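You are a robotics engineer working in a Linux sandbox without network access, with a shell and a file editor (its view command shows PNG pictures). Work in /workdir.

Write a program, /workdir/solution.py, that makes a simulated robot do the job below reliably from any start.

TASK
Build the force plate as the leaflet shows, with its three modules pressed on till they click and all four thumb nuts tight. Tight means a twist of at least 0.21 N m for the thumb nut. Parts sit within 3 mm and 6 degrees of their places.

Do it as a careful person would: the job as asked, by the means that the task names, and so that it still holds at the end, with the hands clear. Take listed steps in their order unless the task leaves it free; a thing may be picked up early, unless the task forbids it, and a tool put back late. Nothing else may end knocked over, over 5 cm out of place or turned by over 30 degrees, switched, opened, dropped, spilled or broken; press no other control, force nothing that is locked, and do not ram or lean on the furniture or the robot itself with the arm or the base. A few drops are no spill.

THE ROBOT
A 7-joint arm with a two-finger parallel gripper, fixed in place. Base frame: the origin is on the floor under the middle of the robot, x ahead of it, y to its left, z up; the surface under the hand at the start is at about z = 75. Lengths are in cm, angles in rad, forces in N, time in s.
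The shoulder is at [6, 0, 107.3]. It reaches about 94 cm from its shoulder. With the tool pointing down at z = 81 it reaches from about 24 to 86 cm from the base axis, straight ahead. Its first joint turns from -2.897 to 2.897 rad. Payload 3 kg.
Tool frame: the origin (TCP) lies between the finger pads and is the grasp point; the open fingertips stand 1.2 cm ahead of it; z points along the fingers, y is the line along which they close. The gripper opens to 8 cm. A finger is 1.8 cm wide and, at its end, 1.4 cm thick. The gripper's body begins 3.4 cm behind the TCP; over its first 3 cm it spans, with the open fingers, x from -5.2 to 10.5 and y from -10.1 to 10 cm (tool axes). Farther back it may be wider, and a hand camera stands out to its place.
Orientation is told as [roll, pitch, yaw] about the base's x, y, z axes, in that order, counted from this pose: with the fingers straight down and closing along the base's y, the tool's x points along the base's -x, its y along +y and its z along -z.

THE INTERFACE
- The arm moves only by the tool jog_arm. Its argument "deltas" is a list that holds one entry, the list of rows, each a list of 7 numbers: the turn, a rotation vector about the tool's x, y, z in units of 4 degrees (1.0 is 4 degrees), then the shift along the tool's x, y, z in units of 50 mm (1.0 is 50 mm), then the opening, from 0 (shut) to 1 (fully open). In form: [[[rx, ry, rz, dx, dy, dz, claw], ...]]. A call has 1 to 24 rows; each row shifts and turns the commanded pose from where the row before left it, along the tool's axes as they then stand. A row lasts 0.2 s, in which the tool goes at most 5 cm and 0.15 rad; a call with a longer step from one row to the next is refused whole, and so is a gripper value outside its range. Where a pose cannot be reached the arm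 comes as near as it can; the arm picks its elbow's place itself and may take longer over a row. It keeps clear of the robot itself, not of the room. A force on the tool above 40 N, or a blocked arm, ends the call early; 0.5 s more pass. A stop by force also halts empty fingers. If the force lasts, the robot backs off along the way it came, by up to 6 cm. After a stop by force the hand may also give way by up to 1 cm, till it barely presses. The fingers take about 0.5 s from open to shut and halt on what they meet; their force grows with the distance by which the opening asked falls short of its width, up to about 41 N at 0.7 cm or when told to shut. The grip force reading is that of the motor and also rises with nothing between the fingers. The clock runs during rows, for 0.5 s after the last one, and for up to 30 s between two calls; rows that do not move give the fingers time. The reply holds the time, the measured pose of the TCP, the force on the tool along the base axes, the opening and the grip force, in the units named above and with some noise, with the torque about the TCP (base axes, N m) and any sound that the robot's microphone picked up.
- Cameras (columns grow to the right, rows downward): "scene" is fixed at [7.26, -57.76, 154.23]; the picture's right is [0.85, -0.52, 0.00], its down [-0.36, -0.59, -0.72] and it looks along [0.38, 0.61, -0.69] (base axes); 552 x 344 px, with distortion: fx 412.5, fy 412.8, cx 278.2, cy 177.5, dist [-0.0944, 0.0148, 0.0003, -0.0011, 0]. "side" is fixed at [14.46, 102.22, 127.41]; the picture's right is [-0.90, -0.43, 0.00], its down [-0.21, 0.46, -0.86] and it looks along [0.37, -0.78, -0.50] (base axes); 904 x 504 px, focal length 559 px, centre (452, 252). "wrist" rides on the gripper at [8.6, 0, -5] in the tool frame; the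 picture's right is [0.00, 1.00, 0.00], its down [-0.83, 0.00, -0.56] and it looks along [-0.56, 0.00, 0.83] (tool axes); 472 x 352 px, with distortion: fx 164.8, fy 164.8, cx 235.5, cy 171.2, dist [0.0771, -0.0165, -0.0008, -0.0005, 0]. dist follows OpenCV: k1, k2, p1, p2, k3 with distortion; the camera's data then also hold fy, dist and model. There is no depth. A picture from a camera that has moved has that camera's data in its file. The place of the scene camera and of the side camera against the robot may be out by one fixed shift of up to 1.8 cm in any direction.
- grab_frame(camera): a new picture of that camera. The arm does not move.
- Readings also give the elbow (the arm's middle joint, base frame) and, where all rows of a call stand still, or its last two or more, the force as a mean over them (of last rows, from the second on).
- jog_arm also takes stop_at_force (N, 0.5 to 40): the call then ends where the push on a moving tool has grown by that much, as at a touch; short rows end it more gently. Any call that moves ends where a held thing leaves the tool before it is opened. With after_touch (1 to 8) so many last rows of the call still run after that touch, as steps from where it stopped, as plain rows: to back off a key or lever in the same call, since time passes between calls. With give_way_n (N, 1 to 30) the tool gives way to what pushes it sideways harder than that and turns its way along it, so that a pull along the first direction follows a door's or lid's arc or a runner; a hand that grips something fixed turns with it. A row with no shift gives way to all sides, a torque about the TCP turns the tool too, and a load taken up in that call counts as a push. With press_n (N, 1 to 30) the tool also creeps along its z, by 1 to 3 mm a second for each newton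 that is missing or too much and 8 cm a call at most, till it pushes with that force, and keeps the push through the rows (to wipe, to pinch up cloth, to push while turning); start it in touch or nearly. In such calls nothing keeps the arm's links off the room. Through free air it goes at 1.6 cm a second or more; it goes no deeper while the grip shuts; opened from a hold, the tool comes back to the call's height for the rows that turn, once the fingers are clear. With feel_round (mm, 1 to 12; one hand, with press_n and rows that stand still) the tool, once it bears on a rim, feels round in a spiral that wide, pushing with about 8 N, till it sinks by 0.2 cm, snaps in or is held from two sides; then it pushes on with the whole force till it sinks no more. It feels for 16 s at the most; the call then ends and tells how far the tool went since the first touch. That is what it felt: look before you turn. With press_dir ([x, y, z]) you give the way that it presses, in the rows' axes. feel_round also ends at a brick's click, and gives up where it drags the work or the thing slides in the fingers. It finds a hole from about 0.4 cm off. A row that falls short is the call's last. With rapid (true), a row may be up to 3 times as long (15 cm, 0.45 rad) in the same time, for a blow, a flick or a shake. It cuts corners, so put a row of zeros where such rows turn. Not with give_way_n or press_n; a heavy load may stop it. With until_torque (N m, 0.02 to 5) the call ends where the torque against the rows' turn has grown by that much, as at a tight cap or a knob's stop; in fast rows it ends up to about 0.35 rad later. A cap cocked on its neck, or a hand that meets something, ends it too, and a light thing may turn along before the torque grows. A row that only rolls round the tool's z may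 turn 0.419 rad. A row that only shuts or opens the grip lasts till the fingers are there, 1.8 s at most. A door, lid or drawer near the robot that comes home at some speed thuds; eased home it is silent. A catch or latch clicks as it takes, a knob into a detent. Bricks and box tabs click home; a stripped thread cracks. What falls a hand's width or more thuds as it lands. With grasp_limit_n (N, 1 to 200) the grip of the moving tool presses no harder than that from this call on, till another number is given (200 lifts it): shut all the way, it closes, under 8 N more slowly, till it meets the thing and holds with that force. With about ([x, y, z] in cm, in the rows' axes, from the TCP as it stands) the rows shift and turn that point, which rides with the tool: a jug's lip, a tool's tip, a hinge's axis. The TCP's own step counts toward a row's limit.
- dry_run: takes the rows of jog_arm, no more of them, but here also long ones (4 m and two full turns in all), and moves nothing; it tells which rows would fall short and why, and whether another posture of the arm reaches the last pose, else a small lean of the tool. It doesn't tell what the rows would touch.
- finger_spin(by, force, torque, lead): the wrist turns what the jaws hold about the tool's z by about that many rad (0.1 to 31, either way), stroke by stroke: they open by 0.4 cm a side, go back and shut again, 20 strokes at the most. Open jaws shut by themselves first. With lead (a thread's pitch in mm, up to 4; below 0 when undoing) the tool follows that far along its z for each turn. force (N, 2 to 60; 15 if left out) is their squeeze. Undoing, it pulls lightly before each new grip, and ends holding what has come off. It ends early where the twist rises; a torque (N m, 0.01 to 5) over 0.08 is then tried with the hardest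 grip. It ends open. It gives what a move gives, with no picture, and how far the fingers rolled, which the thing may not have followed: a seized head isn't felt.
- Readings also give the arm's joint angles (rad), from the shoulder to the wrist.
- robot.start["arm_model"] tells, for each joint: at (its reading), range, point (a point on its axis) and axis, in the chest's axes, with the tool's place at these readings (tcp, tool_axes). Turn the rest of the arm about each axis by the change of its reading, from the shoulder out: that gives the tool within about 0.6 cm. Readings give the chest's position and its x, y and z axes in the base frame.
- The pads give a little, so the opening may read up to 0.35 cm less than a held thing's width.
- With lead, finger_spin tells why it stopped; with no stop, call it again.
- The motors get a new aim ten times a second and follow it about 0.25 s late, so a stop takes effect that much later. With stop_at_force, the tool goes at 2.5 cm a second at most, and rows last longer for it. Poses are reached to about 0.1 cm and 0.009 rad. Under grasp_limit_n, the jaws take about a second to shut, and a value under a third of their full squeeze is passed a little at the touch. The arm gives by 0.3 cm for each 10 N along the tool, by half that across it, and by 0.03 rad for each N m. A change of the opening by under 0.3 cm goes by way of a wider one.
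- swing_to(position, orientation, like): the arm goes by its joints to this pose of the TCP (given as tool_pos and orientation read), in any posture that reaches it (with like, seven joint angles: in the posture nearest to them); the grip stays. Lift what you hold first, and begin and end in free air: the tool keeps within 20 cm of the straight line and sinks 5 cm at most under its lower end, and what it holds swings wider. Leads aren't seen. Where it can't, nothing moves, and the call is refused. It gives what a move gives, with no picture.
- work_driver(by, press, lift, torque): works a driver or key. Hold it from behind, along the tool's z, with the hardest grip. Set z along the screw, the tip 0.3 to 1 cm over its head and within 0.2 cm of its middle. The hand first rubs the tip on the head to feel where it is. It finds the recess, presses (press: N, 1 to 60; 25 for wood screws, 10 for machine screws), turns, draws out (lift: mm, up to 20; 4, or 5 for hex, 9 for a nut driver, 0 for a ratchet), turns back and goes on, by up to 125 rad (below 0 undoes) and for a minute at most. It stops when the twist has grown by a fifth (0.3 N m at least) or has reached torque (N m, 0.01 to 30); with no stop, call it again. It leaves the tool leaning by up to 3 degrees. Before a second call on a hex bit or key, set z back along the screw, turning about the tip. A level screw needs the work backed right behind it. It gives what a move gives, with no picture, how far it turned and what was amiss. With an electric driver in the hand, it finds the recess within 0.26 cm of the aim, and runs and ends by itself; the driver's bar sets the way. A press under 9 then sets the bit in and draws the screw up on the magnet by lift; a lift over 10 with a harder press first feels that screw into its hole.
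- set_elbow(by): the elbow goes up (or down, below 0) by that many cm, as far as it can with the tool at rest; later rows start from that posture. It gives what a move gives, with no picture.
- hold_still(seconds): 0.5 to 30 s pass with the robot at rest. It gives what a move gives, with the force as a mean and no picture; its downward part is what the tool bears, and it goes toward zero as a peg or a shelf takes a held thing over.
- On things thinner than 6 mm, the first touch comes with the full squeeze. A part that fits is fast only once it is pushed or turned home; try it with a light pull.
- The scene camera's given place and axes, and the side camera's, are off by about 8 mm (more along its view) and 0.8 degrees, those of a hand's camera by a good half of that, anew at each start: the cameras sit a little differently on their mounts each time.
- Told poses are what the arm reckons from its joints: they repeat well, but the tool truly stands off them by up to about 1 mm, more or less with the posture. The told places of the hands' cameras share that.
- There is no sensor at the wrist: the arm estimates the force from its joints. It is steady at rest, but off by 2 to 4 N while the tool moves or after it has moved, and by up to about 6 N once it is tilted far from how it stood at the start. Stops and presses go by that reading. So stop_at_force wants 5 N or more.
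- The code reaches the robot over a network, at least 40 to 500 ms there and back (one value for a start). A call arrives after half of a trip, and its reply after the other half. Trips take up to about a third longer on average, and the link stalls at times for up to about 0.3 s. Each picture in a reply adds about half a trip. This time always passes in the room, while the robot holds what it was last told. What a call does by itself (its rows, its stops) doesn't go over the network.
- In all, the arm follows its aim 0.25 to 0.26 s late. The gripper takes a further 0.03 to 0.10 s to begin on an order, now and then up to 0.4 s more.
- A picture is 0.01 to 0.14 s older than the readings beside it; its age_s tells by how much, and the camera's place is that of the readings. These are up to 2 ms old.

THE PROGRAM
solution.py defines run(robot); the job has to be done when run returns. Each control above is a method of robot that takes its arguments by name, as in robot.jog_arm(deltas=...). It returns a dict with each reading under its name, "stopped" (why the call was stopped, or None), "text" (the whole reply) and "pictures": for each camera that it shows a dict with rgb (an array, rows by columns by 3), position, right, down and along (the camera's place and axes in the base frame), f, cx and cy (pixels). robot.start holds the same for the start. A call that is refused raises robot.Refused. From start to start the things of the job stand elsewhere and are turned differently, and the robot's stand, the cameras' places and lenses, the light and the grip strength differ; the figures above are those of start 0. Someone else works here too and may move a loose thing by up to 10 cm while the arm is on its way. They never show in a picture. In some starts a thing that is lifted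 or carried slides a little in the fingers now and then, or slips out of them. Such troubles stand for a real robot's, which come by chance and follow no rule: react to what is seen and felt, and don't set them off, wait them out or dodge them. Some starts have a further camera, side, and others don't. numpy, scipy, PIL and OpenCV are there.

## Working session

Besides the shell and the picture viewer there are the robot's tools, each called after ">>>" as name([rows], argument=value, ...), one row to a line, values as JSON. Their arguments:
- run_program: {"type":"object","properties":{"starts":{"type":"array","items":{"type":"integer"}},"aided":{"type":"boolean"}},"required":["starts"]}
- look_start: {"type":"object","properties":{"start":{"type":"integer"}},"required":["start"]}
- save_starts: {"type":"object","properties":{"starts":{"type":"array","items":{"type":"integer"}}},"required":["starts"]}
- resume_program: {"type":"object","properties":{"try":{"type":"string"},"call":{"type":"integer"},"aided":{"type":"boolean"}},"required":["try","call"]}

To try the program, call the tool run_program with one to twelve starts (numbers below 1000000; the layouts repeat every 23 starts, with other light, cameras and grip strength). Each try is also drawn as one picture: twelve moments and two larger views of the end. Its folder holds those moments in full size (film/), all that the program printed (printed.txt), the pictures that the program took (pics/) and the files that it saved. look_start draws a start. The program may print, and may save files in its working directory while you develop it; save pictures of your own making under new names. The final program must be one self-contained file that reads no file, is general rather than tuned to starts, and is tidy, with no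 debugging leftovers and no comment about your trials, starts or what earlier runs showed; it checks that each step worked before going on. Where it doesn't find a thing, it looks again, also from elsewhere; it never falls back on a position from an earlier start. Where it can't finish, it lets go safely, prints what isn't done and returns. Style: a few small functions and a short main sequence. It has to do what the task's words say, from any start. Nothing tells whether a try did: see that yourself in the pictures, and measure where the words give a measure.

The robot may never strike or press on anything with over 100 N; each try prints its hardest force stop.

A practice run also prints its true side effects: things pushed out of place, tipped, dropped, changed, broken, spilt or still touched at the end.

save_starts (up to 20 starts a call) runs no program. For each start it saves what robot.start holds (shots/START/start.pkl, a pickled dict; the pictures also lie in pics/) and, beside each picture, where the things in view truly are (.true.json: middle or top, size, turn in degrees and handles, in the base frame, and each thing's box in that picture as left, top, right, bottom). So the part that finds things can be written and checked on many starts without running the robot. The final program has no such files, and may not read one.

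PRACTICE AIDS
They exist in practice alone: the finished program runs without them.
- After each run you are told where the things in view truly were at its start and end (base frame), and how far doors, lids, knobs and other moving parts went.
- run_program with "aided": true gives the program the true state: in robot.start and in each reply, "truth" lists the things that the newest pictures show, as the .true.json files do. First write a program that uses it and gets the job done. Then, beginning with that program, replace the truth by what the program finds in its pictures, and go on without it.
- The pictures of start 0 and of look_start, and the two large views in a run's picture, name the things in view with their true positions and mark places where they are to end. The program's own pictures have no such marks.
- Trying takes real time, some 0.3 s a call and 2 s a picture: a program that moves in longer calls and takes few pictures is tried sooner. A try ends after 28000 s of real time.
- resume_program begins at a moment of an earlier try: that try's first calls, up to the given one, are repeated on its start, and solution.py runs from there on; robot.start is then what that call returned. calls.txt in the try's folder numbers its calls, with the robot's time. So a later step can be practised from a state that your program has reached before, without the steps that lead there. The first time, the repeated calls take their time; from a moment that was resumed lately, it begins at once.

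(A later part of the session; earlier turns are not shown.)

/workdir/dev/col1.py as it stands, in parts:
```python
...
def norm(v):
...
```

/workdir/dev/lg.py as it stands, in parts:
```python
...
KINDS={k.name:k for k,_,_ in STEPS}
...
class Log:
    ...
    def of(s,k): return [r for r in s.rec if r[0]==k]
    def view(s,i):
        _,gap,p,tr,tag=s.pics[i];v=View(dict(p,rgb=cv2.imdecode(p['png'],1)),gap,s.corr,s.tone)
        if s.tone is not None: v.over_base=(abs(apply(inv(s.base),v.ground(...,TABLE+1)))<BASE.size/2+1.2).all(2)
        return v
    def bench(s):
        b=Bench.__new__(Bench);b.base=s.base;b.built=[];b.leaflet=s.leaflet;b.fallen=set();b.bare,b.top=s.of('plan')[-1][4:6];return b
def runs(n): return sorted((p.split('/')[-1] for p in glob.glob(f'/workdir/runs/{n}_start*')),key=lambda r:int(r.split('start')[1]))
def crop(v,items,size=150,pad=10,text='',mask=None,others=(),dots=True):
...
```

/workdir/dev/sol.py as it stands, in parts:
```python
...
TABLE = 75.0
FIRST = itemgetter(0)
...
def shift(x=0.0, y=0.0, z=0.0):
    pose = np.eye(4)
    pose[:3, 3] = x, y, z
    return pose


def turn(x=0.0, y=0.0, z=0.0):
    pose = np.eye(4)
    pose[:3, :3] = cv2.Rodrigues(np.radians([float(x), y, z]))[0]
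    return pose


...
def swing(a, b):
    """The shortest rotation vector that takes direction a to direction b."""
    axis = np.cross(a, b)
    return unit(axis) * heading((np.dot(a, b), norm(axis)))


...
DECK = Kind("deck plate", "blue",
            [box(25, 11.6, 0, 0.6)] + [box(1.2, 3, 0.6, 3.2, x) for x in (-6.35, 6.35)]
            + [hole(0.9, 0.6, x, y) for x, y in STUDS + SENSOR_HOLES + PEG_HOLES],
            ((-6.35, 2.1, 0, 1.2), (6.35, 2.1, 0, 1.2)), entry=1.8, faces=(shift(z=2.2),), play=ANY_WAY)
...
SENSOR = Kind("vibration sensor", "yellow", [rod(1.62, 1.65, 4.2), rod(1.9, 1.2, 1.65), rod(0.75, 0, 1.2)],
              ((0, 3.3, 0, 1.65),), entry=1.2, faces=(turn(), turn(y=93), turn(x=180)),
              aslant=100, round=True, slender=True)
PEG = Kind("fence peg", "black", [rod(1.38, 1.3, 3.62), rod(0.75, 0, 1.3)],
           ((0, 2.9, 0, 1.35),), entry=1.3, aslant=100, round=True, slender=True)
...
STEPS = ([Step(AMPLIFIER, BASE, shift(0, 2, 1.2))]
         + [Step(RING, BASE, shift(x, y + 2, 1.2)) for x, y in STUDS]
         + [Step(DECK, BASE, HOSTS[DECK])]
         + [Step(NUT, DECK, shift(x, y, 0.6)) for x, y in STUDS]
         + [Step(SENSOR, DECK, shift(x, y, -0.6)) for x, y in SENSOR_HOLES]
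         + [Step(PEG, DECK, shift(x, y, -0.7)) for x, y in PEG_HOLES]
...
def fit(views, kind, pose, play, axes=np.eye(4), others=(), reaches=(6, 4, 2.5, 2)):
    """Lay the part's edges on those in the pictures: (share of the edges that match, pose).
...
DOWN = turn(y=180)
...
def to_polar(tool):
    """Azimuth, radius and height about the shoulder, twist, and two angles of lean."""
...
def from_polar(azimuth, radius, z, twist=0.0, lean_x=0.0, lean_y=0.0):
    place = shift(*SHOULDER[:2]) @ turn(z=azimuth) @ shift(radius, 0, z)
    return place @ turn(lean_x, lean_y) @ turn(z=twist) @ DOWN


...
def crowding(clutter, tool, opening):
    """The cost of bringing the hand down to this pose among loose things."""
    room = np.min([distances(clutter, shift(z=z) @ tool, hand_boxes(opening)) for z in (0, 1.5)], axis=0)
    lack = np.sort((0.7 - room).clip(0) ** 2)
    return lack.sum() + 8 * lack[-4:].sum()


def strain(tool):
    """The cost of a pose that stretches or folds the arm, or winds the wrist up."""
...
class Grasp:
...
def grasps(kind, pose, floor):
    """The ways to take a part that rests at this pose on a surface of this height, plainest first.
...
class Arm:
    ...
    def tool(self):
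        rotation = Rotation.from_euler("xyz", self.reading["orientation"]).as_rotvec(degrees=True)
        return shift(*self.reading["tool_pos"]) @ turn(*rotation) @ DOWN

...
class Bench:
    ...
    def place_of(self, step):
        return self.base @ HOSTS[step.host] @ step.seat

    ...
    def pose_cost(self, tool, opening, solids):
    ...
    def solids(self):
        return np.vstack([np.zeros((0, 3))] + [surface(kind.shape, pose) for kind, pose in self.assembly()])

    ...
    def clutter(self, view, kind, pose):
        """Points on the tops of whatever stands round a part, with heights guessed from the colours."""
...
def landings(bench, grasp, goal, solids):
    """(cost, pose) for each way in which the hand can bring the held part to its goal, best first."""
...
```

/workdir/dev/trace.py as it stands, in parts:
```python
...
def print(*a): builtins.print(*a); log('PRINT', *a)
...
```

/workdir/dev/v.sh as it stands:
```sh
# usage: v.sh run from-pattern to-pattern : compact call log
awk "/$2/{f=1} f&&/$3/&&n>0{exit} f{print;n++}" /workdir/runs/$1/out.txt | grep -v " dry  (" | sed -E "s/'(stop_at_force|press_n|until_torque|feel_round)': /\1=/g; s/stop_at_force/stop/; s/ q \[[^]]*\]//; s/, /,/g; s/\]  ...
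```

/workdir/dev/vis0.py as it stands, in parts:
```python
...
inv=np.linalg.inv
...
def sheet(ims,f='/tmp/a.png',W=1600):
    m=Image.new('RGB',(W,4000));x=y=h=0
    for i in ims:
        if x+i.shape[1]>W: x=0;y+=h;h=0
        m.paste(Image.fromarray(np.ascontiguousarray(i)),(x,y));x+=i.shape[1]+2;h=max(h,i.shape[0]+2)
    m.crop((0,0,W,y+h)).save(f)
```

```bash
cd /workdir/dev && cat > t29.py <<'E'
from lg import *
seen={}
for r in runs('013')+runs('016')+runs('018')+runs('019'):
    L=Log(r)
    if L.of('plan'): seen[int(r.split('start')[1])%23]=r
print(seen)
for lay,r in sorted(seen.items()):
    L=Log(r);b=L.bench();out=[]
    for i,step in enumerate(STEPS):
        k=step.kind
        if not k.slender: continue
        b.built=STEPS[:i];sol=b.solids();c=[]
        for ang in (-40,-50,60,70):
            held=inv(shift(z=k.grips[0][1])@DOWN@turn(y=ang))
            g=Grasp(k,None,held,k.grips[0][3],3,0)
            l=landings(b,g,b.place_of(step),sol);c.append('%2.0f'%l[0][0] if l else ' -')
        out.append(' '.join(c))
    print('%2d r%2.0f'%(lay,to_polar(b.base)[1]),' | '.join(out))
E
OMP_NUM_THREADS=1 python t29.py
```

```text
{1: '016_start1', 2: '019_start48', 3: '019_start49', 4: '019_start50', 5: '016_start28', 7: '016_start30', 9: '019_start9', 10: '019_start10', 11: '019_start11', 12: '016_start35', 16: '016_start39', 17: '016_start40', 6: '016_start29', 8: '016_start31', 14: '019_start14', 0: '019_start69', 13: '018_start13', 15: '018_start15', 18: '018_start41', 20: '019_start20', 21: '019_start21', 22: '019_start22'}
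 0 r51  1  1  2  - |  1  0  2  - |  6  7  -  - |  2  3  -  - |  3  -  -  - |  3  3  -  -
 1 r59  1  1  2  - |  1  1  3  - |  4  -  -  - |  3  -  -  - |  3  -  -  - |  3  -  -  -
 2 r50  1  1  2  - |  1  2  2  - |  3  3  1  - |  4  -  -  - |  2  3  1  - |  5  9  -  -
 3 r61  2  2  3  - |  0  1  5  - |  3  -  -  - |  3  -  -  - |  4  -  -  - |  4  -  -  -
 4 r59  1  1  2  - |  1  0  2  - |  4  6  -  - |  2  -  -  - |  3  -  -  - |  3  5  -  -
 5 r67  0  1  2  - |  1  2  5  - |  3  8  -  - |  5  -  -  - |  3  -  -  - |  4  -  -  -
 6 r57  0  1  2  - |  1  0  2  - |  5  7  -  - |  2  6  -  - |  3  -  -  - |  3  4  -  -
 7 r58  0  1  2  - |  1  2  6  - |  5  7  -  - |  2  -  -  - |  3  -  -  - |  3  -  -  -
 8 r44  1  1  2  - |  0  0  2  - |  4  5  -  - |  2  4  -  - |  3  9  7  5 |  3  3  -  -
 9 r56  1  1  2  - |  0  0  2  - |  3  4  -  - |  2  -  -  - |  3  6  6  6 |  3  -  -  -
10 r56  1  1  2  - |  0  0  2  - |  3  3  5  6 |  2  4  -  - |  3  5  4  4 |  2  3  -  -
11 r52  1  1  2  - |  0  0  2  - |  4  5  -  - |  2  4  -  - |  3  -  -  8 |  3  3  -  -
12 r66  1  2  3  - |  0  0  3  - |  2  3  1  3 |  3  -  -  - |  2  3  1  2 |  2  3  -  -
13 r55  1  2  2  - |  1  1  4  - |  4  -  -  - |  2  8  -  - |  4  -  -  - |  3  -  -  -
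14 r63  1  1  2  - |  0  0  2  - |  3  -  -  - |  3  -  -  - |  3  -  -  - |  4  6  -  -
15 r51  2  1  2  - |  1  1  2  - |  4  -  -  - |  2  -  -  - |  4  -  -  - |  3  -  -  -
16 r55  3  2  2  - |  0  1  4  - |  2  3  -  - |  4  5  1  1 |  2  3  -  - |  4  9  2  2
17 r54  2  2  2  - |  1  1  2  - |  4  -  -  - |  2  -  -  - |  4  -  -  - |  3  5  -  -
18 r53  1  3  3  - |  0  0  3  - |  2  3  1  3 |  2  3  1  2 |  3  3  1  2 |  2  3  1  1
20 r56  1  1  2  - |  1  0  2  - |  5  -  -  - |  2  6  -  - |  3  -  -  - |  3  5  -  -
21 r60  1  1  2  - |  0  0  2  - |  3  4  -  - |  3  -  -  - |  3  7  7  7 |  3  -  -  -
22 r54  1  1  2  - |  1  1  2  - |  5  -  -  - |  2  4  -  - |  4  -  -  - |  3  3  -  -
```

```bash
cd /workdir/dev && grep -nE "^(MOUNT 1[0-5]|PLAN (fence|vib)|PRINT|FOUND (fence|vib))" ../runs/019_start49/out.txt | sed -E 's/, /,/g' | cut -c1-130 | sed -n '8,40p'
```

```text
802:MOUNT 12 fence peg t 932.7 real 1775 call 574
808:FOUND fence peg [67.5,22.29,75.0] [-0.0,-0.0,-1.0]
810:PLAN fence peg 371 cost 0.0 [19.9,65.4,77.9,39.0,-0.0,-0.0] open 3.0 
868:MOUNT 13 fence peg t 1003.5 real 1954 call 612
874:FOUND fence peg [65.01,47.16,75.0] [-0.0,0.0,0.3]
876:PLAN fence peg 6 cost 7.7 [38.6,75.5,77.9,21.6,-3.7,-1.5] open 3.1 
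907:PRINT fence peg: it is not seen in its place; trying again
934:FOUND fence peg [50.3,48.1,79.01] [-0.0,0.0,-33.0]
936:PLAN fence peg 381 cost 0.0 [47.4,65.4,81.9,39.7,0.0,0.0] open 3.0 
967:MOUNT 14 fence peg t 1101.2 real 2116 call 675
991:FOUND fence peg None
1011:FOUND fence peg [31.78,27.2,75.0] [0.0,0.0,-20.4]
1013:PLAN fence peg 279 cost 0.0 [46.5,37.5,77.9,38.1,0.0,0.0] open 3.0 
1040:MOUNT 15 fence peg t 1177.5 real 2202 call 726
1059:FOUND fence peg [71.27,15.12,74.97] [0.0,0.0,-45.2]
1061:PLAN fence peg 369 cost 0.0 [13.0,67.0,77.9,46.7,0.0,0.0] open 3.0 
1069:PRINT fence peg: it slipped out of the fingers; trying again
1092:FOUND fence peg [71.24,15.07,75.81] [141.3,90.0,0.0]
1094:PLAN fence peg 56 cost 0.0 [11.9,64.4,76.5,26.8,0.0,0.0] open 3.0 STAGE
1131:FOUND fence peg [56.34,18.02,75.74] [120.4,90.0,0.0]
1133:PLAN fence peg 46 cost 0.0 [17.6,51.3,76.5,42.0,-0.0,-0.0] open 3.0 STAGE
1170:FOUND fence peg [68.12,13.26,75.79] [120.7,90.0,0.0]
1172:PLAN fence peg 52 cost 0.0 [10.1,61.6,76.5,49.3,-0.0,-0.0] open 3.0 STAGE
1209:FOUND fence peg [56.57,18.05,75.79] [119.6,90.0,0.0]
1211:PLAN fence peg 40 cost 0.0 [17.5,51.5,76.5,42.8,0.0,0.0] open 3.0 STAGE
1222:PRINT fence peg: it slipped out of the fingers; trying again
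1249:FOUND fence peg [59.82,1.71,75.74] [-71.7,90.0,0.0]
1251:PLAN fence peg 80 cost 0.0 [4.7,54.9,76.5,67.0,-0.0,-0.0] open 3.0 STAGE
1289:FOUND fence peg [59.01,15.62,75.77] [-148.6,90.0,0.0]
1291:PLAN fence peg 96 cost 0.1 [18.7,53.4,76.5,-50.2,0.0,-0.0] open 3.0 STAGE
1329:FOUND fence peg [66.27,8.05,75.72] [120.4,90.0,0.0]
1331:PLAN fence peg 44 cost 0.0 [5.4,59.1,76.5,54.2,0.0,0.0] open 3.0 STAGE
1368:FOUND fence peg [56.18,17.16,75.73] [120.3,90.0,0.0]
```

```bash
cd /workdir/dev && cat > t30.py <<'E'
from lg import *
L=Log('019_start49');b=L.bench();b.built=STEPS[:15];sol=b.solids();goal=b.place_of(STEPS[15])
b.leaflet=np.zeros((0,3))
for k in (PEG,SENSOR):
  for r in (40,48,56,64,72,80):
    out=[]
    for yaw in range(0,360,30):
        pose=shift(*from_polar(-10,r,TABLE)[:3,3])@turn(z=yaw-10)@k.rests[1]
        best=(99,)
        for g in grasps(k,pose,TABLE):
            if g.cost>7: break
            ang=norm(swing(g.held[:3,2],(0,0,-1)))
            if ang<45:
                best=min(best,(g.cost+b.pose_cost(g.tool,g.opening,np.zeros((0,3))),strain(g.tool),to_polar(g.tool)[3],g.tool[2,3]-TABLE))
        out.append('%4.1f/%.1f'%best[:2] if len(best)>1 else '    -   ')
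    print(k.name[:3],r,' '.join(out))
b.leaflet=L.leaflet
for rec in L.of('plan'):
    if rec[2]=='fence peg' and abs(rec[3][2,2])<.5:
        v=L.view(rec[1]);b.bare,b.top=rec[4:6];cl=b.clutter(v,PEG,rec[3]);o=[]
        for g in grasps(PEG,rec[3],TABLE):
            if g.cost<7 and norm(swing(g.held[:3,2],(0,0,-1)))<45: o.append((round(g.cost,1),round(b.pose_cost(g.tool,g.opening,sol),1),round(crowding(cl,g.tool,g.opening),1),[round(l[0],1) for l in landings(b,g,goal,sol)[:1]],inv(g.held)[:3,3].round(2)))
        print(o[:1])
E
OMP_NUM_THREADS=1 python t30.py | sed 's/np.float64//g'
```

```text
fen 40  4.6/0.0  4.6/0.0  4.6/0.0  4.6/0.0  4.7/0.1     -        -        -     7.1/2.4  5.3/0.7  4.8/0.1  4.6/0.0
fen 48  4.6/0.0  4.6/0.0  4.6/0.0  4.6/0.0  4.7/0.0     -        -        -     7.0/2.4  5.3/0.7  4.8/0.2  4.6/0.0
fen 56  5.7/1.1  4.6/0.0  4.6/0.0  4.6/0.0  4.6/0.0     -        -        -        -     5.3/0.7  4.8/0.2  4.6/0.0
fen 64     -        -     4.9/0.3  4.6/0.0  4.6/0.0  8.9/4.2     -        -        -     5.3/0.7  5.1/0.4     -   
fen 72     -        -        -     4.6/0.0  4.6/0.0  6.8/2.2     -        -        -     5.4/0.7     -        -   
fen 80     -        -        -        -     4.6/0.0  5.3/0.7  9.9/5.3     -        -        -        -        -   
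vib 40  4.6/0.0  4.6/0.0  4.6/0.0  4.6/0.0  4.7/0.1     -        -        -     7.0/2.4  5.3/0.6  4.8/0.1  4.6/0.0
vib 48  4.6/0.0  4.6/0.0  4.6/0.0  4.6/0.0  4.7/0.0     -        -        -     7.0/2.4  5.3/0.7  4.8/0.1  4.6/0.0
vib 56  6.2/1.6  4.6/0.0  4.6/0.0  4.6/0.0  4.6/0.0     -        -        -     7.0/2.4  5.3/0.7  4.8/0.2  4.6/0.0
vib 64     -        -     5.1/0.5  4.6/0.0  4.6/0.0  8.9/4.3     -        -        -     5.3/0.7  5.2/0.6     -   
vib 72     -        -        -     4.6/0.0  4.6/0.0  6.9/2.2     -        -        -     5.3/0.7     -        -   
vib 80     -        -        -        -     4.6/0.0  5.3/0.7 10.1/5.4     -        -        -        -        -   
[(4.0, (7.6), (0.0), [(6.2)], array([-0.95, -0.  ,  2.9 ]))]
[(4.0, 1000, (14.4), [(6.2)], array([-1.02,  0.  ,  2.9 ]))]
[(4.0, 1000, (0.0), [(6.3)], array([-0.97,  0.  ,  2.9 ]))]
[(4.0, 1000, (3.7), [(6.3)], array([-0.97, -0.  ,  2.9 ]))]
[(4.0, (0.6), (0.0), [(6.1)], array([-1.02,  0.  ,  2.9 ]))]
[(4.0, (1.5), (48.7), [(6.3)], array([-0.99,  0.  ,  2.9 ]))]
[(4.0, 1000, (0.0), [(6.0)], array([-1.04, -0.  ,  2.9 ]))]
[(4.0, 1000, (40.9), [(6.1)], array([-1.03, -0.  ,  2.9 ]))]
[(4.0, 1000, (0.0), [(6.2)], array([-1.01, -0.  ,  2.9 ]))]
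[(4.0, 1000, (2.6), [(6.3)], array([-0.97,  0.  ,  2.9 ]))]
[(4.0, 1000, (0.0), [(6.3)], array([-1. ,  0. ,  2.9]))]
[(4.0, 1000, (42.3), [(6.2)], array([-0.95,  0.  ,  2.9 ]))]
[(4.0, 1000, (0.0), [(6.2)], array([-1.01, -0.  ,  2.9 ]))]
```

```bash
cd /workdir/dev && cat t26.py; grep -hE "^(PLAN|HELD|WORKED|PRINT)" ../runs/016_start{29,40,30}/out.txt | grep -E "vibr" | sed 's/, /,/g' | cut -c1-120 | head -24
```

```text
from lg import *
ims=[];stat={}
for run in runs('019'):
    L=Log(run);last=None;k=0
    for r in L.of('held'):
        first=last is None or last[2]!=r[2] or r[1]-last[1]>1;last=r
        if first: nominal=r[3];j=0
        j+=1
        d=(r[4]-nominal)[:3,3]
        if j<=2: stat.setdefault(r[2],[]).append(np.r_[d,step_between(inv(r[4]),inv(nominal))[4]])
        if r[2]=='fence peg' and j<=2 and abs(d[0])>.4 and k<2:
            v=L.view(r[1]);k+=1
            ims+=[crop(v,[(PEG,v.tool@nominal)],size=260,pad=16,text='%s/%d'%(run[9:],r[1])),crop(v,[(PEG,v.tool@r[4])],size=260,pad=16,text=str(d.round(2)))]
for k,a in stat.items(): a=np.array(a);print(k,len(a),'x',np.percentile(a[:,0],[0,10,50,90,100]).round(2),'z',np.percentile(a[:,2],[0,10,50,90,100]).round(2),'pitch',np.percentile(a[:,3],[0,10,50,90,100]).round(1))
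sheet(ims[:18])
PRINT Stopped: no thumb nut was found. Not done: thumb nut,thumb nut,vibration sensor,vibration sensor,fence peg,fence p
PLAN vibration sensor 406 cost 0.9 [23.5,78.5,78.3,129.9,-7.7,-6.4] open 3.2 
HELD vibration sensor sup 0.9 0.9 move [-0.13,-0.0,0.11] [-0.16,3.41,-0.02]
HELD vibration sensor sup 0.72 0.78 move [0.11,0.0,0.0] [-0.2,1.29,-0.02]
PLAN vibration sensor 40 cost 4.3 [14.0,63.3,76.4,27.4,4.6,-8.9] open 3.2 
HELD vibration sensor sup 0.83 0.86 move [-0.58,0.0,0.07] [-0.02,-3.04,-0.18]
HELD vibration sensor sup 0.87 0.87 move [-0.06,0.01,0.02] [-0.01,-0.18,-0.16]
PRINT Stopped: the load ring could not be put in place. Not done: load ring,load ring,load ring,load ring,deck plate,thu
```

```bash
cd /workdir/dev && cat > t31.py <<'E'
from lg import *
stat={}
for run in runs('019'):
    L=Log(run);last=None
    for r in L.of('held'):
        first=last is None or last[2]!=r[2] or r[1]-last[1]>1;last=r
        if first: nominal=r[3];j=0
        j+=1
        k=KINDS[r[2]]
        if j>1 or k is DECK: continue
        v=L.view(r[1])
        s,T=max((fit([v],k,v.tool@shift(x)@nominal,(.3,.03,.003,.3,.3,.3),v.tool,reaches=(4,3,2)) for x in (0,.4,.8)),key=FIRST)
        d=(inv(v.tool)@T-nominal)[:3,3]
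        s2,T2=fit([v],k,T,(1,.03,1,.3,.3,.3),v.tool,reaches=(3,2));d2=(inv(v.tool)@T2-nominal)[:3,3]
        stat.setdefault(r[2],[]).append((d[0],s,d2[0],d2[2],s2,run[9:]+'/%d'%r[1]))
for k,a in stat.items():
    x=np.array([b[:5] for b in a]);print(k,len(a),'x',np.percentile(x[:,0],[0,10,25,50,75]).round(2),'sup',np.percentile(x[:,1],[0,10,50]).round(2),'free x',np.percentile(x[:,2],[10,50,90]).round(2),'z',np.percentile(x[:,3],[10,50,90]).round(2))
    print('   ',' '.join('%s %.2f(%.2f,%.2f)'%(b[5],b[0],b[2],b[3]) for b in sorted(a) if abs(b[0])>.15))
E
OMP_NUM_THREADS=1 python t31.py
```

```text
amplifier module 11 x [-0.24 -0.23 -0.2  -0.11 -0.07] sup [0.64 0.78 0.85] free x [-0.23 -0.14 -0.08] z [-0.04  0.02  0.07]
    11/26 -0.24(-0.21,-0.02) 21/32 -0.23(-0.23,-0.00) 48/34 -0.23(-0.17,-0.05) 69/26 -0.18(-0.23,0.05)
load ring 44 x [-0.14 -0.08 -0.05 -0.02  0.03] sup [0.76 0.86 0.92] free x [-0.1  -0.02  0.06] z [-0.03  0.01  0.04]
    
thumb nut 44 x [-0.23 -0.13 -0.07 -0.02  0.03] sup [0.82 0.88 0.93] free x [-0.14 -0.04  0.05] z [-0.03  0.02  0.07]
    10/62 -0.23(-0.27,0.02) 69/144 -0.22(-0.06,-0.11) 49/81 -0.22(-0.07,-0.10) 11/63 -0.17(-0.15,-0.01) 50/82 0.20(0.19,0.00) 20/60 0.21(-0.01,0.14)
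vibration sensor 23 x [-0.47 -0.2  -0.15 -0.11 -0.08] sup [0.44 0.6  0.75] free x [-0.29 -0.16 -0.08] z [-0.03  0.03  0.09]
    50/135 -0.47(-0.86,-0.02) 21/90 -0.22(-0.02,-0.17) 10/83 -0.21(-0.28,0.06) 21/95 -0.18(-0.29,0.09) 22/88 -0.18(-0.19,0.01) 48/115 -0.16(-0.11,-0.06)
fence peg 50 x [-0.31 -0.21 -0.16 -0.12 -0.06] sup [0.54 0.64 0.73] free x [-0.13 -0.06  0.02] z [-0.11 -0.04  0.04]
    50/218 -0.31(-0.13,-0.14) 50/227 -0.29(-0.17,-0.09) 10/162 -0.26(-0.10,-0.12) 10/100 -0.23(-0.13,-0.07) 50/189 -0.22(-0.15,-0.05) 10/147 -0.21(-0.17,-0.03) 50/203 -0.21(-0.04,-0.15) 11/91 -0.19(-0.04,-0.10) 10/180 -0.18(-0.03,-0.12) 48/121 -0.18(-0.09,-0.07) 11/96 -0.17(-0.10,-0.04) 49/97 -0.16(-0.03,-0.11) 20/96 -0.16(-0.14,-0.02) 48/131 -0.16(-0.12,-0.03) 9/135 -0.16(-0.02,-0.11) 21/100 -0.15(0.02,-0.14) 9/112 0.17(0.12,0.04) 21/113 0.72(0.65,0.06)
backing board 11 x [-0.17 -0.07 -0.05 -0.01  0.03] sup [0.84 0.89 0.93] free x [-0.07 -0.02  0.06] z [-0.02  0.01  0.14]
    21/237 -0.17(-0.16,-0.02)
pine test piece 11 x [-0.12 -0.11 -0.06 -0.01 -0.  ] sup [0.75 0.78 0.89] free x [-0.1  -0.01  0.01] z [-0.08 -0.04  0.03]
    
battery module 14 x [-0.36 -0.31 -0.27 -0.14 -0.09] sup [0.74 0.76 0.8 ] free x [-0.31 -0.18 -0.03] z [-0.04 -0.    0.05]
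    10/200 -0.36(-0.42,0.02) 69/235 -0.32(-0.30,-0.03) 22/133 -0.28(-0.32,0.01) 50/274 -0.27(-0.24,-0.03) 20/163 -0.27(-0.19,-0.08) 14/131 -0.18(-0.24,0.05) 48/152 -0.15(-0.21,0.05)
radio module 11 x [-0.34 -0.34 -0.31 -0.26 -0.1 ] sup [0.41 0.53 0.85] free x [-0.33 -0.17 -0.04] z [-0.12 -0.02  0.02]
    50/280 -0.34(-0.31,-0.04) 10/205 -0.34(-0.29,-0.17) 48/157 -0.31(-0.17,-0.07) 11/159 -0.31(-0.33,0.01) 20/168 -0.28(-0.50,0.17) 14/137 -0.26(-0.26,-0.02)
```

```bash
cd /workdir && python - <<'E'
import re,glob,collections,numpy as np
D=collections.defaultdict(list)
for f in sorted(glob.glob('runs/019_*/out.txt')):
    mv=np.zeros(3);feel=0;n=0;pit=0
    for l in open(f):
        if l.startswith('PUT_IN'): mv=np.zeros(3);n=0;pit=0
        if l.startswith('HELD'):
            a=re.findall(r'\[[^]]*\]',l);mv=mv+eval(a[0]);pit+=eval(a[1])[1];feel=0;first=None
        if l.startswith('  short') and 'first' in dir() and first is None: first=float(l.split()[1])
        if 'feel_round' in l: feel=1
        if l.startswith('WORKED'):
            m=re.match(r'WORKED (.*) (-?[\d.]+) (\[.*\])',l);n+=1
            if n==1: D[m[1]].append((round(mv[0],2),round(mv[2],2),round(pit),first,feel,float(m[2]),*eval(m[3])[:2]))
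for k,a in D.items():
    x=np.array(a);print(k,len(a),'smooth',(x[:,3]<.15).sum(),'felt',x[:,4].sum(),'failed',(x[:,5]>=.25).sum())
    if 'module' in k or 'peg' in k or 'sensor' in k: print('  ',' '.join('(%.2f %.2f %d|%.1f%s>%.2f %.2f,%.2f)'%(b[0],b[1],b[2],b[3],'F'*b[4],*b[5:]) for b in sorted(a) if b[3]>=.15 or 'batt' in k or 'rad' in k))
E
```

```text
amplifier module 11 smooth 0 felt 8.0 failed 0
   (-0.30 0.57 0|0.6F>-0.23 -0.27,0.02) (-0.22 0.00 1|0.6F>-0.11 -0.22,-0.05) (-0.22 0.05 0|0.5F>-0.25 -0.24,-0.01) (-0.21 0.00 0|0.7F>-0.06 -0.27,-0.02) (-0.19 -0.16 -1|0.5>0.10 -0.17,0.01) (-0.14 0.05 0|0.6>-0.13 -0.18,-0.06) (-0.14 0.08 1|0.6F>-0.20 -0.22,-0.04) (-0.11 -0.01 1|0.6F>-0.13 -0.28,-0.08) (-0.10 0.01 1|0.8F>-0.10 -0.23,-0.00) (-0.09 0.03 0|0.3>-0.17 -0.18,-0.05) (-0.08 -0.03 1|0.7F>-0.07 -0.24,-0.03)
load ring 44 smooth 22 felt 22.0 failed 0
deck plate 11 smooth 7 felt 2.0 failed 0
thumb nut 44 smooth 28 felt 7.0 failed 0
vibration sensor 23 smooth 13 felt 9.0 failed 5
   (-1.56 0.62 0|0.6F>0.56 -0.18,0.08) (-1.56 0.62 0|0.6F>0.57 -0.18,-0.25) (-1.29 0.56 0|0.6F>0.58 0.14,-0.03) (-0.84 1.82 16|11.6F>10.50 25.93,8.56) (-0.77 0.45 -1|0.4F>-0.77 -0.74,-0.02) (-0.35 0.29 3|0.7F>-0.32 -0.29,0.01) (-0.16 0.17 3|0.9F>-0.16 -0.30,0.07) (-0.14 0.00 2|5.8F>3.72 10.79,12.29) (-0.13 0.23 4|0.1>0.15 -0.16,0.02) (-0.11 -0.05 -5|1.2F>0.11 -0.01,0.07)
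fence peg 50 smooth 24 felt 25.0 failed 16
   (-1.12 0.79 -3|0.3F>0.35 0.17,0.13) (-0.91 0.70 -3|0.4F>0.41 0.11,0.07) (-0.14 -0.01 4|1.3F>-0.02 -0.29,-0.05) (-0.14 0.00 1|1.2F>-0.06 -0.22,0.12) (-0.06 -0.07 -2|1.2F>0.13 0.06,0.02) (-0.06 -0.01 5|0.2>-0.02 -0.20,-0.01) (-0.04 -0.01 5|1.0F>-0.15 -0.56,0.01) (-0.04 -0.01 5|1.1F>-0.01 -0.15,0.15) (-0.01 -0.18 -7|0.5F>0.22 0.51,0.08) (0.00 -0.29 -10|0.7F>0.37 0.34,-0.04) (0.05 -0.12 -3|1.4F>0.20 0.31,0.05) (0.16 -0.24 -6|0.3F>0.25 0.39,0.09) (0.16 -0.24 -4|1.5F>0.17 0.23,-0.02) (0.19 -0.31 -8|0.3F>0.33 0.57,0.01) (0.28 -0.55 -12|1.9F>0.91 0.51,-0.01) (0.28 -0.14 6|1.3F>0.07 0.21,0.03) (0.51 -0.53 -6|2.0F>0.71 0.55,0.01) (0.74 -0.83 14|1.9F>1.91 -0.37,0.20) (0.75 -0.76 -4|2.1F>0.80 0.68,0.04) (1.09 -0.49 21|1.3F>1.29 -0.67,-0.25) (1.13 -0.36 30|1.0F>0.91 -0.95,-0.02) (1.19 0.00 46|0.8F>0.56 -1.12,0.51) (1.22 -0.38 26|1.4F>1.33 -0.45,0.12) (1.28 -0.56 11|1.5F>1.51 -0.20,0.06) (1.39 -1.34 9|2.4F>2.40 -0.70,0.40) (1.45 -0.64 29|1.1F>1.11 -0.46,0.07)
backing board 11 smooth 11 felt 0.0 failed 0
pine test piece 11 smooth 9 felt 2.0 failed 0
battery module 11 smooth 0 felt 7.0 failed 0
   (-0.04 0.00 1|0.7F>-0.04 -0.20,0.04) (0.03 -0.13 7|0.7F>-0.04 -0.20,0.02) (0.03 -0.09 7|0.4>-0.11 -0.18,0.03) (0.05 0.05 2|0.4>-0.06 -0.16,0.04) (0.08 -0.15 6|0.7F>-0.06 -0.19,0.04) (0.15 -0.17 7|0.4>-0.06 -0.20,0.00) (0.15 -0.07 9|0.7F>-0.11 -0.23,0.01) (0.15 -0.06 8|0.7F>-0.12 -0.23,0.06) (0.17 -0.16 7|0.7F>-0.09 -0.22,0.04) (0.22 -0.08 8|0.4>-0.05 -0.14,0.05) (0.24 -0.12 9|0.8F>-0.05 -0.19,0.04)
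radio module 11 smooth 0 felt 8.0 failed 0
   (-0.40 0.01 -7|0.8F>-0.04 -0.19,0.00) (-0.40 0.11 1|0.6F>-0.15 -0.32,-0.01) (-0.33 -0.19 0|0.8F>-0.02 -0.22,0.05) (-0.22 -0.04 2|0.7F>-0.03 -0.19,0.06) (-0.18 -0.23 1|0.5>-0.04 -0.18,-0.01) (-0.14 -0.47 1|0.7F>-0.04 -0.23,0.00) (-0.12 -0.01 2|0.4>0.01 -0.11,-0.03) (-0.09 0.00 2|0.5>-0.03 -0.13,0.06) (-0.07 -0.25 4|0.7F>-0.01 -0.16,0.02) (0.00 -0.08 1|0.7F>-0.07 -0.22,0.02) (0.08 -0.10 9|0.7F>-0.05 -0.23,-0.02)
```

```bash
cd /workdir && python - <<'E'
import re,glob,collections,numpy as np
D=collections.defaultdict(list)
Z={'load ring':1.5,'thumb nut':1.5,'fence peg':2.9,'vibration sensor':3.3,'amplifier module':1.5,'battery module':2.2,'radio module':2}
for f in sorted(glob.glob('runs/019_*/out.txt')):
    mv=np.zeros(3);feel=0;n=0;pit=0;first=0
    for l in open(f):
        if l.startswith('PUT_IN'): mv=np.zeros(3);n=0;pit=0
        if l.startswith('HELD'):
            a=re.findall(r'\[[^]]*\]',l);mv=mv+eval(a[0]);pit+=eval(a[1])[1];feel=0;first=None
        if l.startswith('  short') and first is None: first=float(l.split()[1])
        if 'feel_round' in l: feel=1
        if l.startswith('WORKED'):
            m=re.match(r'WORKED (.*) (-?[\d.]+) (\[.*\])',l);n+=1
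            if n==1 and m[1] in Z and float(m[2])<.25: D[m[1]].append((mv[0]-np.radians(pit)*Z[m[1]],mv[0],pit,first,feel,float(m[2]),*eval(m[3])[:2]))
for k,a in D.items():
    x=np.array(a);g=x[x[:,3]>.15];s=x[x[:,3]<=.15]
    print(k,len(g),'u %.2f+-%.2f'%(g[:,0].mean(),g[:,0].std()),'final x %.2f+-%.2f y %.2f+-%.2f'%(g[:,6].mean(),g[:,6].std(),g[:,7].mean(),g[:,7].std()),'slope',np.polyfit(g[:,0],g[:,6],1).round(2),'final-u %.2f+-%.2f'%((g[:,6]-g[:,0]).mean(),(g[:,6]-g[:,0]).std()), '| smooth',len(s),s[:,[0,6,7]].mean(0).round(2) if len(s) else '')
E
cd dev; bash v.sh 019_start10 "^MOUNT 2 " "^MOUNT 3" | cut -c1-200
```

```text
amplifier module 11 u -0.17+-0.06 final x -0.23+-0.04 y -0.03+-0.03 slope [ 0.21 -0.19] final-u -0.05+-0.06 | smooth 0 
load ring 22 u -0.01+-0.05 final x -0.07+-0.08 y -0.02+-0.06 slope [ 0.49 -0.07] final-u -0.06+-0.08 | smooth 22 [-0. -0. -0.]
thumb nut 16 u -0.02+-0.10 final x -0.06+-0.10 y 0.02+-0.06 slope [ 0.56 -0.05] final-u -0.05+-0.10 | smooth 28 [-0.01  0.01  0.01]
vibration sensor 4 u -0.34+-0.33 final x -0.33+-0.26 y 0.03+-0.04 slope [ 0.69 -0.1 ] final-u 0.01+-0.16 | smooth 14 [-0.24 -0.04  0.  ]
fence peg 10 u -0.05+-0.26 final x -0.01+-0.31 y 0.04+-0.06 slope [1.05 0.04] final-u 0.04+-0.14 | smooth 24 [-0.11 -0.03  0.01]
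battery module 11 u -0.13+-0.07 final x -0.19+-0.03 y 0.03+-0.02 slope [ 0.11 -0.18] final-u -0.07+-0.07 | smooth 0 
radio module 11 u -0.21+-0.10 final x -0.20+-0.05 y 0.01+-0.03 slope [ 0.3  -0.13] final-u 0.02+-0.08 | smooth 0 
MOUNT 2 load ring t 135.7 real 176 call 115
EXAMINE load ring [ 34.3 -24.8  76.1] real 176
 #117 24  141.7 [38.19,-24.84,88.85] F [1.9,0.4,-1.4] T [0.09,0.21,-0.22] g 8.0 0.0   
 #118 1  142.5 [38.21,-24.82,88.09] F [1.3,0.5,1.1] T [0.07,0.05,-0.1] g 8.0 0.0   
  ident [(0.77,[34.3,-24.9,76.1])]
FOUND load ring [34.31,-24.86,75.01] [0.0,-0.0,-0.0]
APPROACH 2 load ring t 142.5 real 181 call 119
PLAN load ring 53 cost 0.0 [-41.3,37.7,76.5,41.3,0.0,0.0] open 5.0 
 #121 7  146.9 [34.23,-24.88,80.91] F [2.1,1.0,0.9] T [-0.13,0.24,-0.04] g 5.0 0.1   
 #123 9 {stop=10} 149.5 [34.32,-24.82,76.42] F [-0.1,0.3,2.0] T [-0.01,-0.04,0.05] g 5.0 0.0   
  short -0.09
 #124 1  150.5 [34.3,-24.81,76.43] F [1.6,0.7,1.9] T [-0.04,0.17,0.03] g 3.33 40.9   
 #125 5  152.3 [34.26,-24.82,81.38] F [-0.2,0.0,-1.6] T [-0.02,0.05,-0.08] g 3.33 40.7   
PUT_IN 2 load ring t 152.3 real 192 call 125
 #127 24  157.9 [56.82,-5.89,84.11] F [-1.9,-0.9,-0.3] T [-0.09,-0.17,0.05] g 3.33 40.7   
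 #128 24  163.2 [62.45,34.05,84.3] F [0.7,1.6,-1.8] T [-0.16,0.17,-0.05] g 3.33 40.7   
 #129 2  164.2 [61.48,37.85,84.29] F [2.1,-0.9,-1.5] T [-0.01,0.17,0.03] g 3.33 41.1   
HELD load ring sup 0.89 0.9 move [-0.08,0.0,-0.0] [0.08,-0.4,-0.0]
HOST base [0.81,0.58] [-0.0,0.0,0.02,0.03,-0.04,-0.03]
 #131 2  166.3 [61.41,37.79,82.4] F [0.6,1.4,0.7] T [-0.18,0.03,0.17] g 3.33 41.3   
HELD load ring sup 0.9 0.9 move [0.0,0.0,0.0] [0.0,0.01,-0.01]
HOST base [0.84,0.71] [-0.05,-0.02,0.01,-0.11,-0.1,-0.04]
 #133 1  168.2 [61.42,37.81,81.96] F [0.1,-0.3,-0.3] T [-0.04,0.05,0.12] g 3.31 41.0   
 #134 15 {stop=7} 171.7 [61.46,37.82,77.64] F [0.0,0.5,1.3] T [-0.03,0.09,0.13] g 3.31 41.0   
  short 0.04
WORKED load ring 0.04 [0.04,-0.03,-0.04,0.02,0.01,0.03]
 #135 1  172.7 [61.41,37.79,77.63] F [-0.2,2.2,1.3] T [-0.2,0.03,0.05] g 4.22 0.1   
 #136 3  173.9 [61.37,37.77,82.61] F [0.3,1.5,-0.5] T [-0.1,0.07,-0.17] g 4.22 0.0   
HOST base [0.79,0.6] [0.03,0.03,0.0,-0.05,-0.06,0.05]
PROUD load ring -0.02 [0.87,0.89,0.51]
```

```bash
cd /workdir/dev && grep -n "HELD vibr" -B3 -A12 ../runs/016_start40/out.txt | sed -n '/PIC/,$p' | tail -34 | sed -E "s/ q \[[^]]*\]//; s/ T \[[^]]*\]//; s/, /,/g" | cut -c1-170; cat > t32.py <<'E'
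from lg import *
ims=[]
for run in ('019_start50','016_start40','016_start29'):
    L=Log(run)
    for r in L.of('held'):
        k=KINDS[r[2]]
        if k.slender and abs(r[3][2,2])<.9:
            v=L.view(r[1]);d=(r[4]-r[3])[:3,3]
            ims+=[crop(v,[(k,v.tool@r[3])],size=260,pad=25,text='%s/%d'%(run[9:],r[1])),crop(v,[(k,v.tool@r[4])],size=260,pad=25,text=str(d.round(2)))]
sheet(ims[:12])
E
rm -f /tmp/a.png; OMP_NUM_THREADS=1 python t32.py
```

```text
799:HELD vibration sensor sup 0.72 0.78 move [0.11,0.0,0.0] [-0.2,1.29,-0.02]
800-HOST deck plate [0.85,0.84] [0.03,-0.01,0.03,-0.18,-0.13,-0.11]
801- #614 1  1126.9 [42.2,44.32,82.71] [-0.003,0.098,3.069] F [1.3,-1.0,0.4] g 1.61 24.8   (1.7s)
802- #615 6 {'stop_at_force': 7} 1129.0 [42.13,44.25,81.22] [-0.004,0.094,3.07] F [-3.4,-0.1,3.1] g 1.61 24.9   (4.1s)
803-  short 0.00
804- #616 1  1130.2 [42.2,44.26,81.2] [-0.004,0.094,3.07] F [0.8,-2.1,2.7] g 2.53 0.1   (2.1s)
805- #617 3  1131.7 [42.24,44.29,86.19] [-0.005,0.094,3.07] F [0.9,-0.7,-0.2] g 2.53 0.0   (1.0s)
806- #618 PIC 82 (1.0s)
807-HOST deck plate [0.84,0.82] [-0.05,0.03,0.01,-0.21,0.02,-0.0]
808-PROUD vibration sensor None [0.91,0.91,0.55]
809- #619 dry  (0.6s)
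810- #620 16  1137.1 [42.41,48.1,88.26] [0.002,0.529,1.391] F [1.0,-1.9,-1.8] g 8.0 0.0   (2.5s)
811- #621 PIC 83 (1.0s)
--
831- #631 dry  (0.6s)
832- #632 21  1158.5 [56.0,28.1,84.72] [0.007,1.45,-0.857] F [-2.0,-2.8,1.3] g 1.58 25.0   (5.9s)
833- #633 PIC 86 (1.7s)
834:HELD vibration sensor sup 0.83 0.86 move [-0.58,0.0,0.07] [-0.02,-3.04,-0.18]
835-HOST deck plate [0.89,0.88] [0.11,-0.12,-0.08,-0.03,-0.05,-0.0]
836- #634 2  1160.9 [56.07,27.75,83.38] [-0.099,1.499,-0.96] F [-1.5,-2.7,2.0] g 1.58 25.0   (2.2s)
837- #635 PIC 87 (1.2s)
838:HELD vibration sensor sup 0.87 0.87 move [-0.06,0.01,0.02] [-0.01,-0.18,-0.16]
839-HOST deck plate [0.94,0.6] [-0.05,-0.0,-0.12,-0.02,-0.03,0.03]
840- #636 1  1163.2 [56.07,27.72,83.05] [-0.103,1.499,-0.965] F [-2.6,-3.2,3.3] g 1.58 25.0   (1.7s)
841- #637 6 {'stop_at_force': 7} 1165.2 [56.09,27.77,81.51] [-0.099,1.5,-0.962] F [-2.4,-1.8,3.0] g 1.58 24.9   (2.8s)
842-  short -0.05
843- #638 1  1166.5 [56.09,27.77,81.51] [-0.105,1.499,-0.956] F [-1.5,-2.9,1.8] g 2.47 0.0   (2.4s)
844- #639 3  1168.0 [56.08,27.75,86.47] [-0.105,1.497,-0.958] F [-1.2,-2.1,2.1] g 2.47 0.1   (1.1s)
845- #640 PIC 88 (1.0s)
846-HOST deck plate [0.95,0.93] [0.04,0.01,-0.1,-0.01,-0.09,-0.14]
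847-PROUD vibration sensor 0.15 [0.81,0.82,0.79]
848-MOUNT 12 fence peg t 1168.0 real 1925 call 640
849-TAKE 12 fence peg t 1168.0 real 1925 call 640
850-EXAMINE fence peg [45.8 36.2 79.7] real 1930
```

View /tmp/a.png

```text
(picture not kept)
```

```bash
cd /workdir && grep -h "^HELD deck" runs/01[69]_*/out.txt | sed 's/, /,/g; s/HELD deck plate sup//' | awk '{ if ($2-$1>0.08 || NR%6==1) print }' | head -24; echo; grep -hE "^HELD (load|thumb|back|pine|ampl)" runs/01[3689]_*/out.txt | sed 's/, /,/g' | awk '{for(i=1;i<=NF;i++) if($i=="sup") k=i; if ($(k+2)-$(k+1)>0.1) print}' | head -20
```

```text
 0.78 0.79 move [0.07,0.01,0.05] [-0.21,-0.07,0.31]
 0.81 0.83 move [0.01,-0.02,0.03] [-0.01,0.24,0.24]
 0.84 0.86 move [0.15,-0.05,0.17] [2.06,1.23,-0.33]
 0.84 0.85 move [-0.05,0.02,-0.03] [0.14,0.08,-0.28]
 0.94 0.94 move [-0.0,0.0,-0.01] [0.03,0.13,0.38]
 0.77 0.8 move [0.1,-0.01,-0.03] [-0.01,-0.02,0.38]
 0.84 0.84 move [0.06,0.04,0.03] [0.24,-0.42,-0.27]
 0.84 0.85 move [0.17,0.01,0.05] [-0.06,0.21,0.21]

HELD thumb nut sup 0.73 0.93 move [-0.65,0.02,0.39] [-0.13,-1.35,0.04]
HELD amplifier module sup 0.8 0.91 move [0.19,0.0,-0.15] [-0.09,3.63,0.25]
HELD amplifier module sup 0.82 0.92 move [-0.22,-0.01,0.05] [-0.45,0.81,-0.05]
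HELD amplifier module sup 0.76 0.91 move [0.21,0.0,-0.15] [0.3,3.79,-0.06]
HELD amplifier module sup 0.74 0.96 move [-0.17,-0.0,-0.02] [0.09,1.37,0.25]
HELD thumb nut sup 0.3 0.71 move [1.67,-0.13,-0.69] [-0.55,26.52,0.03]
HELD load ring sup 0.4 0.6 move [0.12,0.05,0.78] [-0.14,2.74,-0.0]
HELD amplifier module sup 0.8 0.95 move [-0.17,-0.0,0.01] [0.07,1.27,-0.27]
HELD load ring sup 0.82 0.93 move [0.04,-0.02,0.01] [-0.01,-0.28,-0.07]
HELD pine test piece sup 0.8 0.91 move [0.0,-0.0,-0.0] [0.04,0.14,0.01]
HELD amplifier module sup 0.8 0.91 move [-0.05,0.0,0.07] [-0.11,0.16,0.22]
HELD amplifier module sup 0.75 0.96 move [-0.17,0.01,-0.05] [-0.29,2.21,-0.39]
HELD load ring sup 0.61 0.95 move [-0.1,0.02,0.39] [-0.1,-0.42,0.0]
HELD thumb nut sup 0.85 0.96 move [0.2,-0.01,-0.11] [0.01,1.04,0.02]
HELD amplifier module sup 0.56 0.96 move [-0.3,0.01,0.57] [0.06,-0.17,0.21]
```

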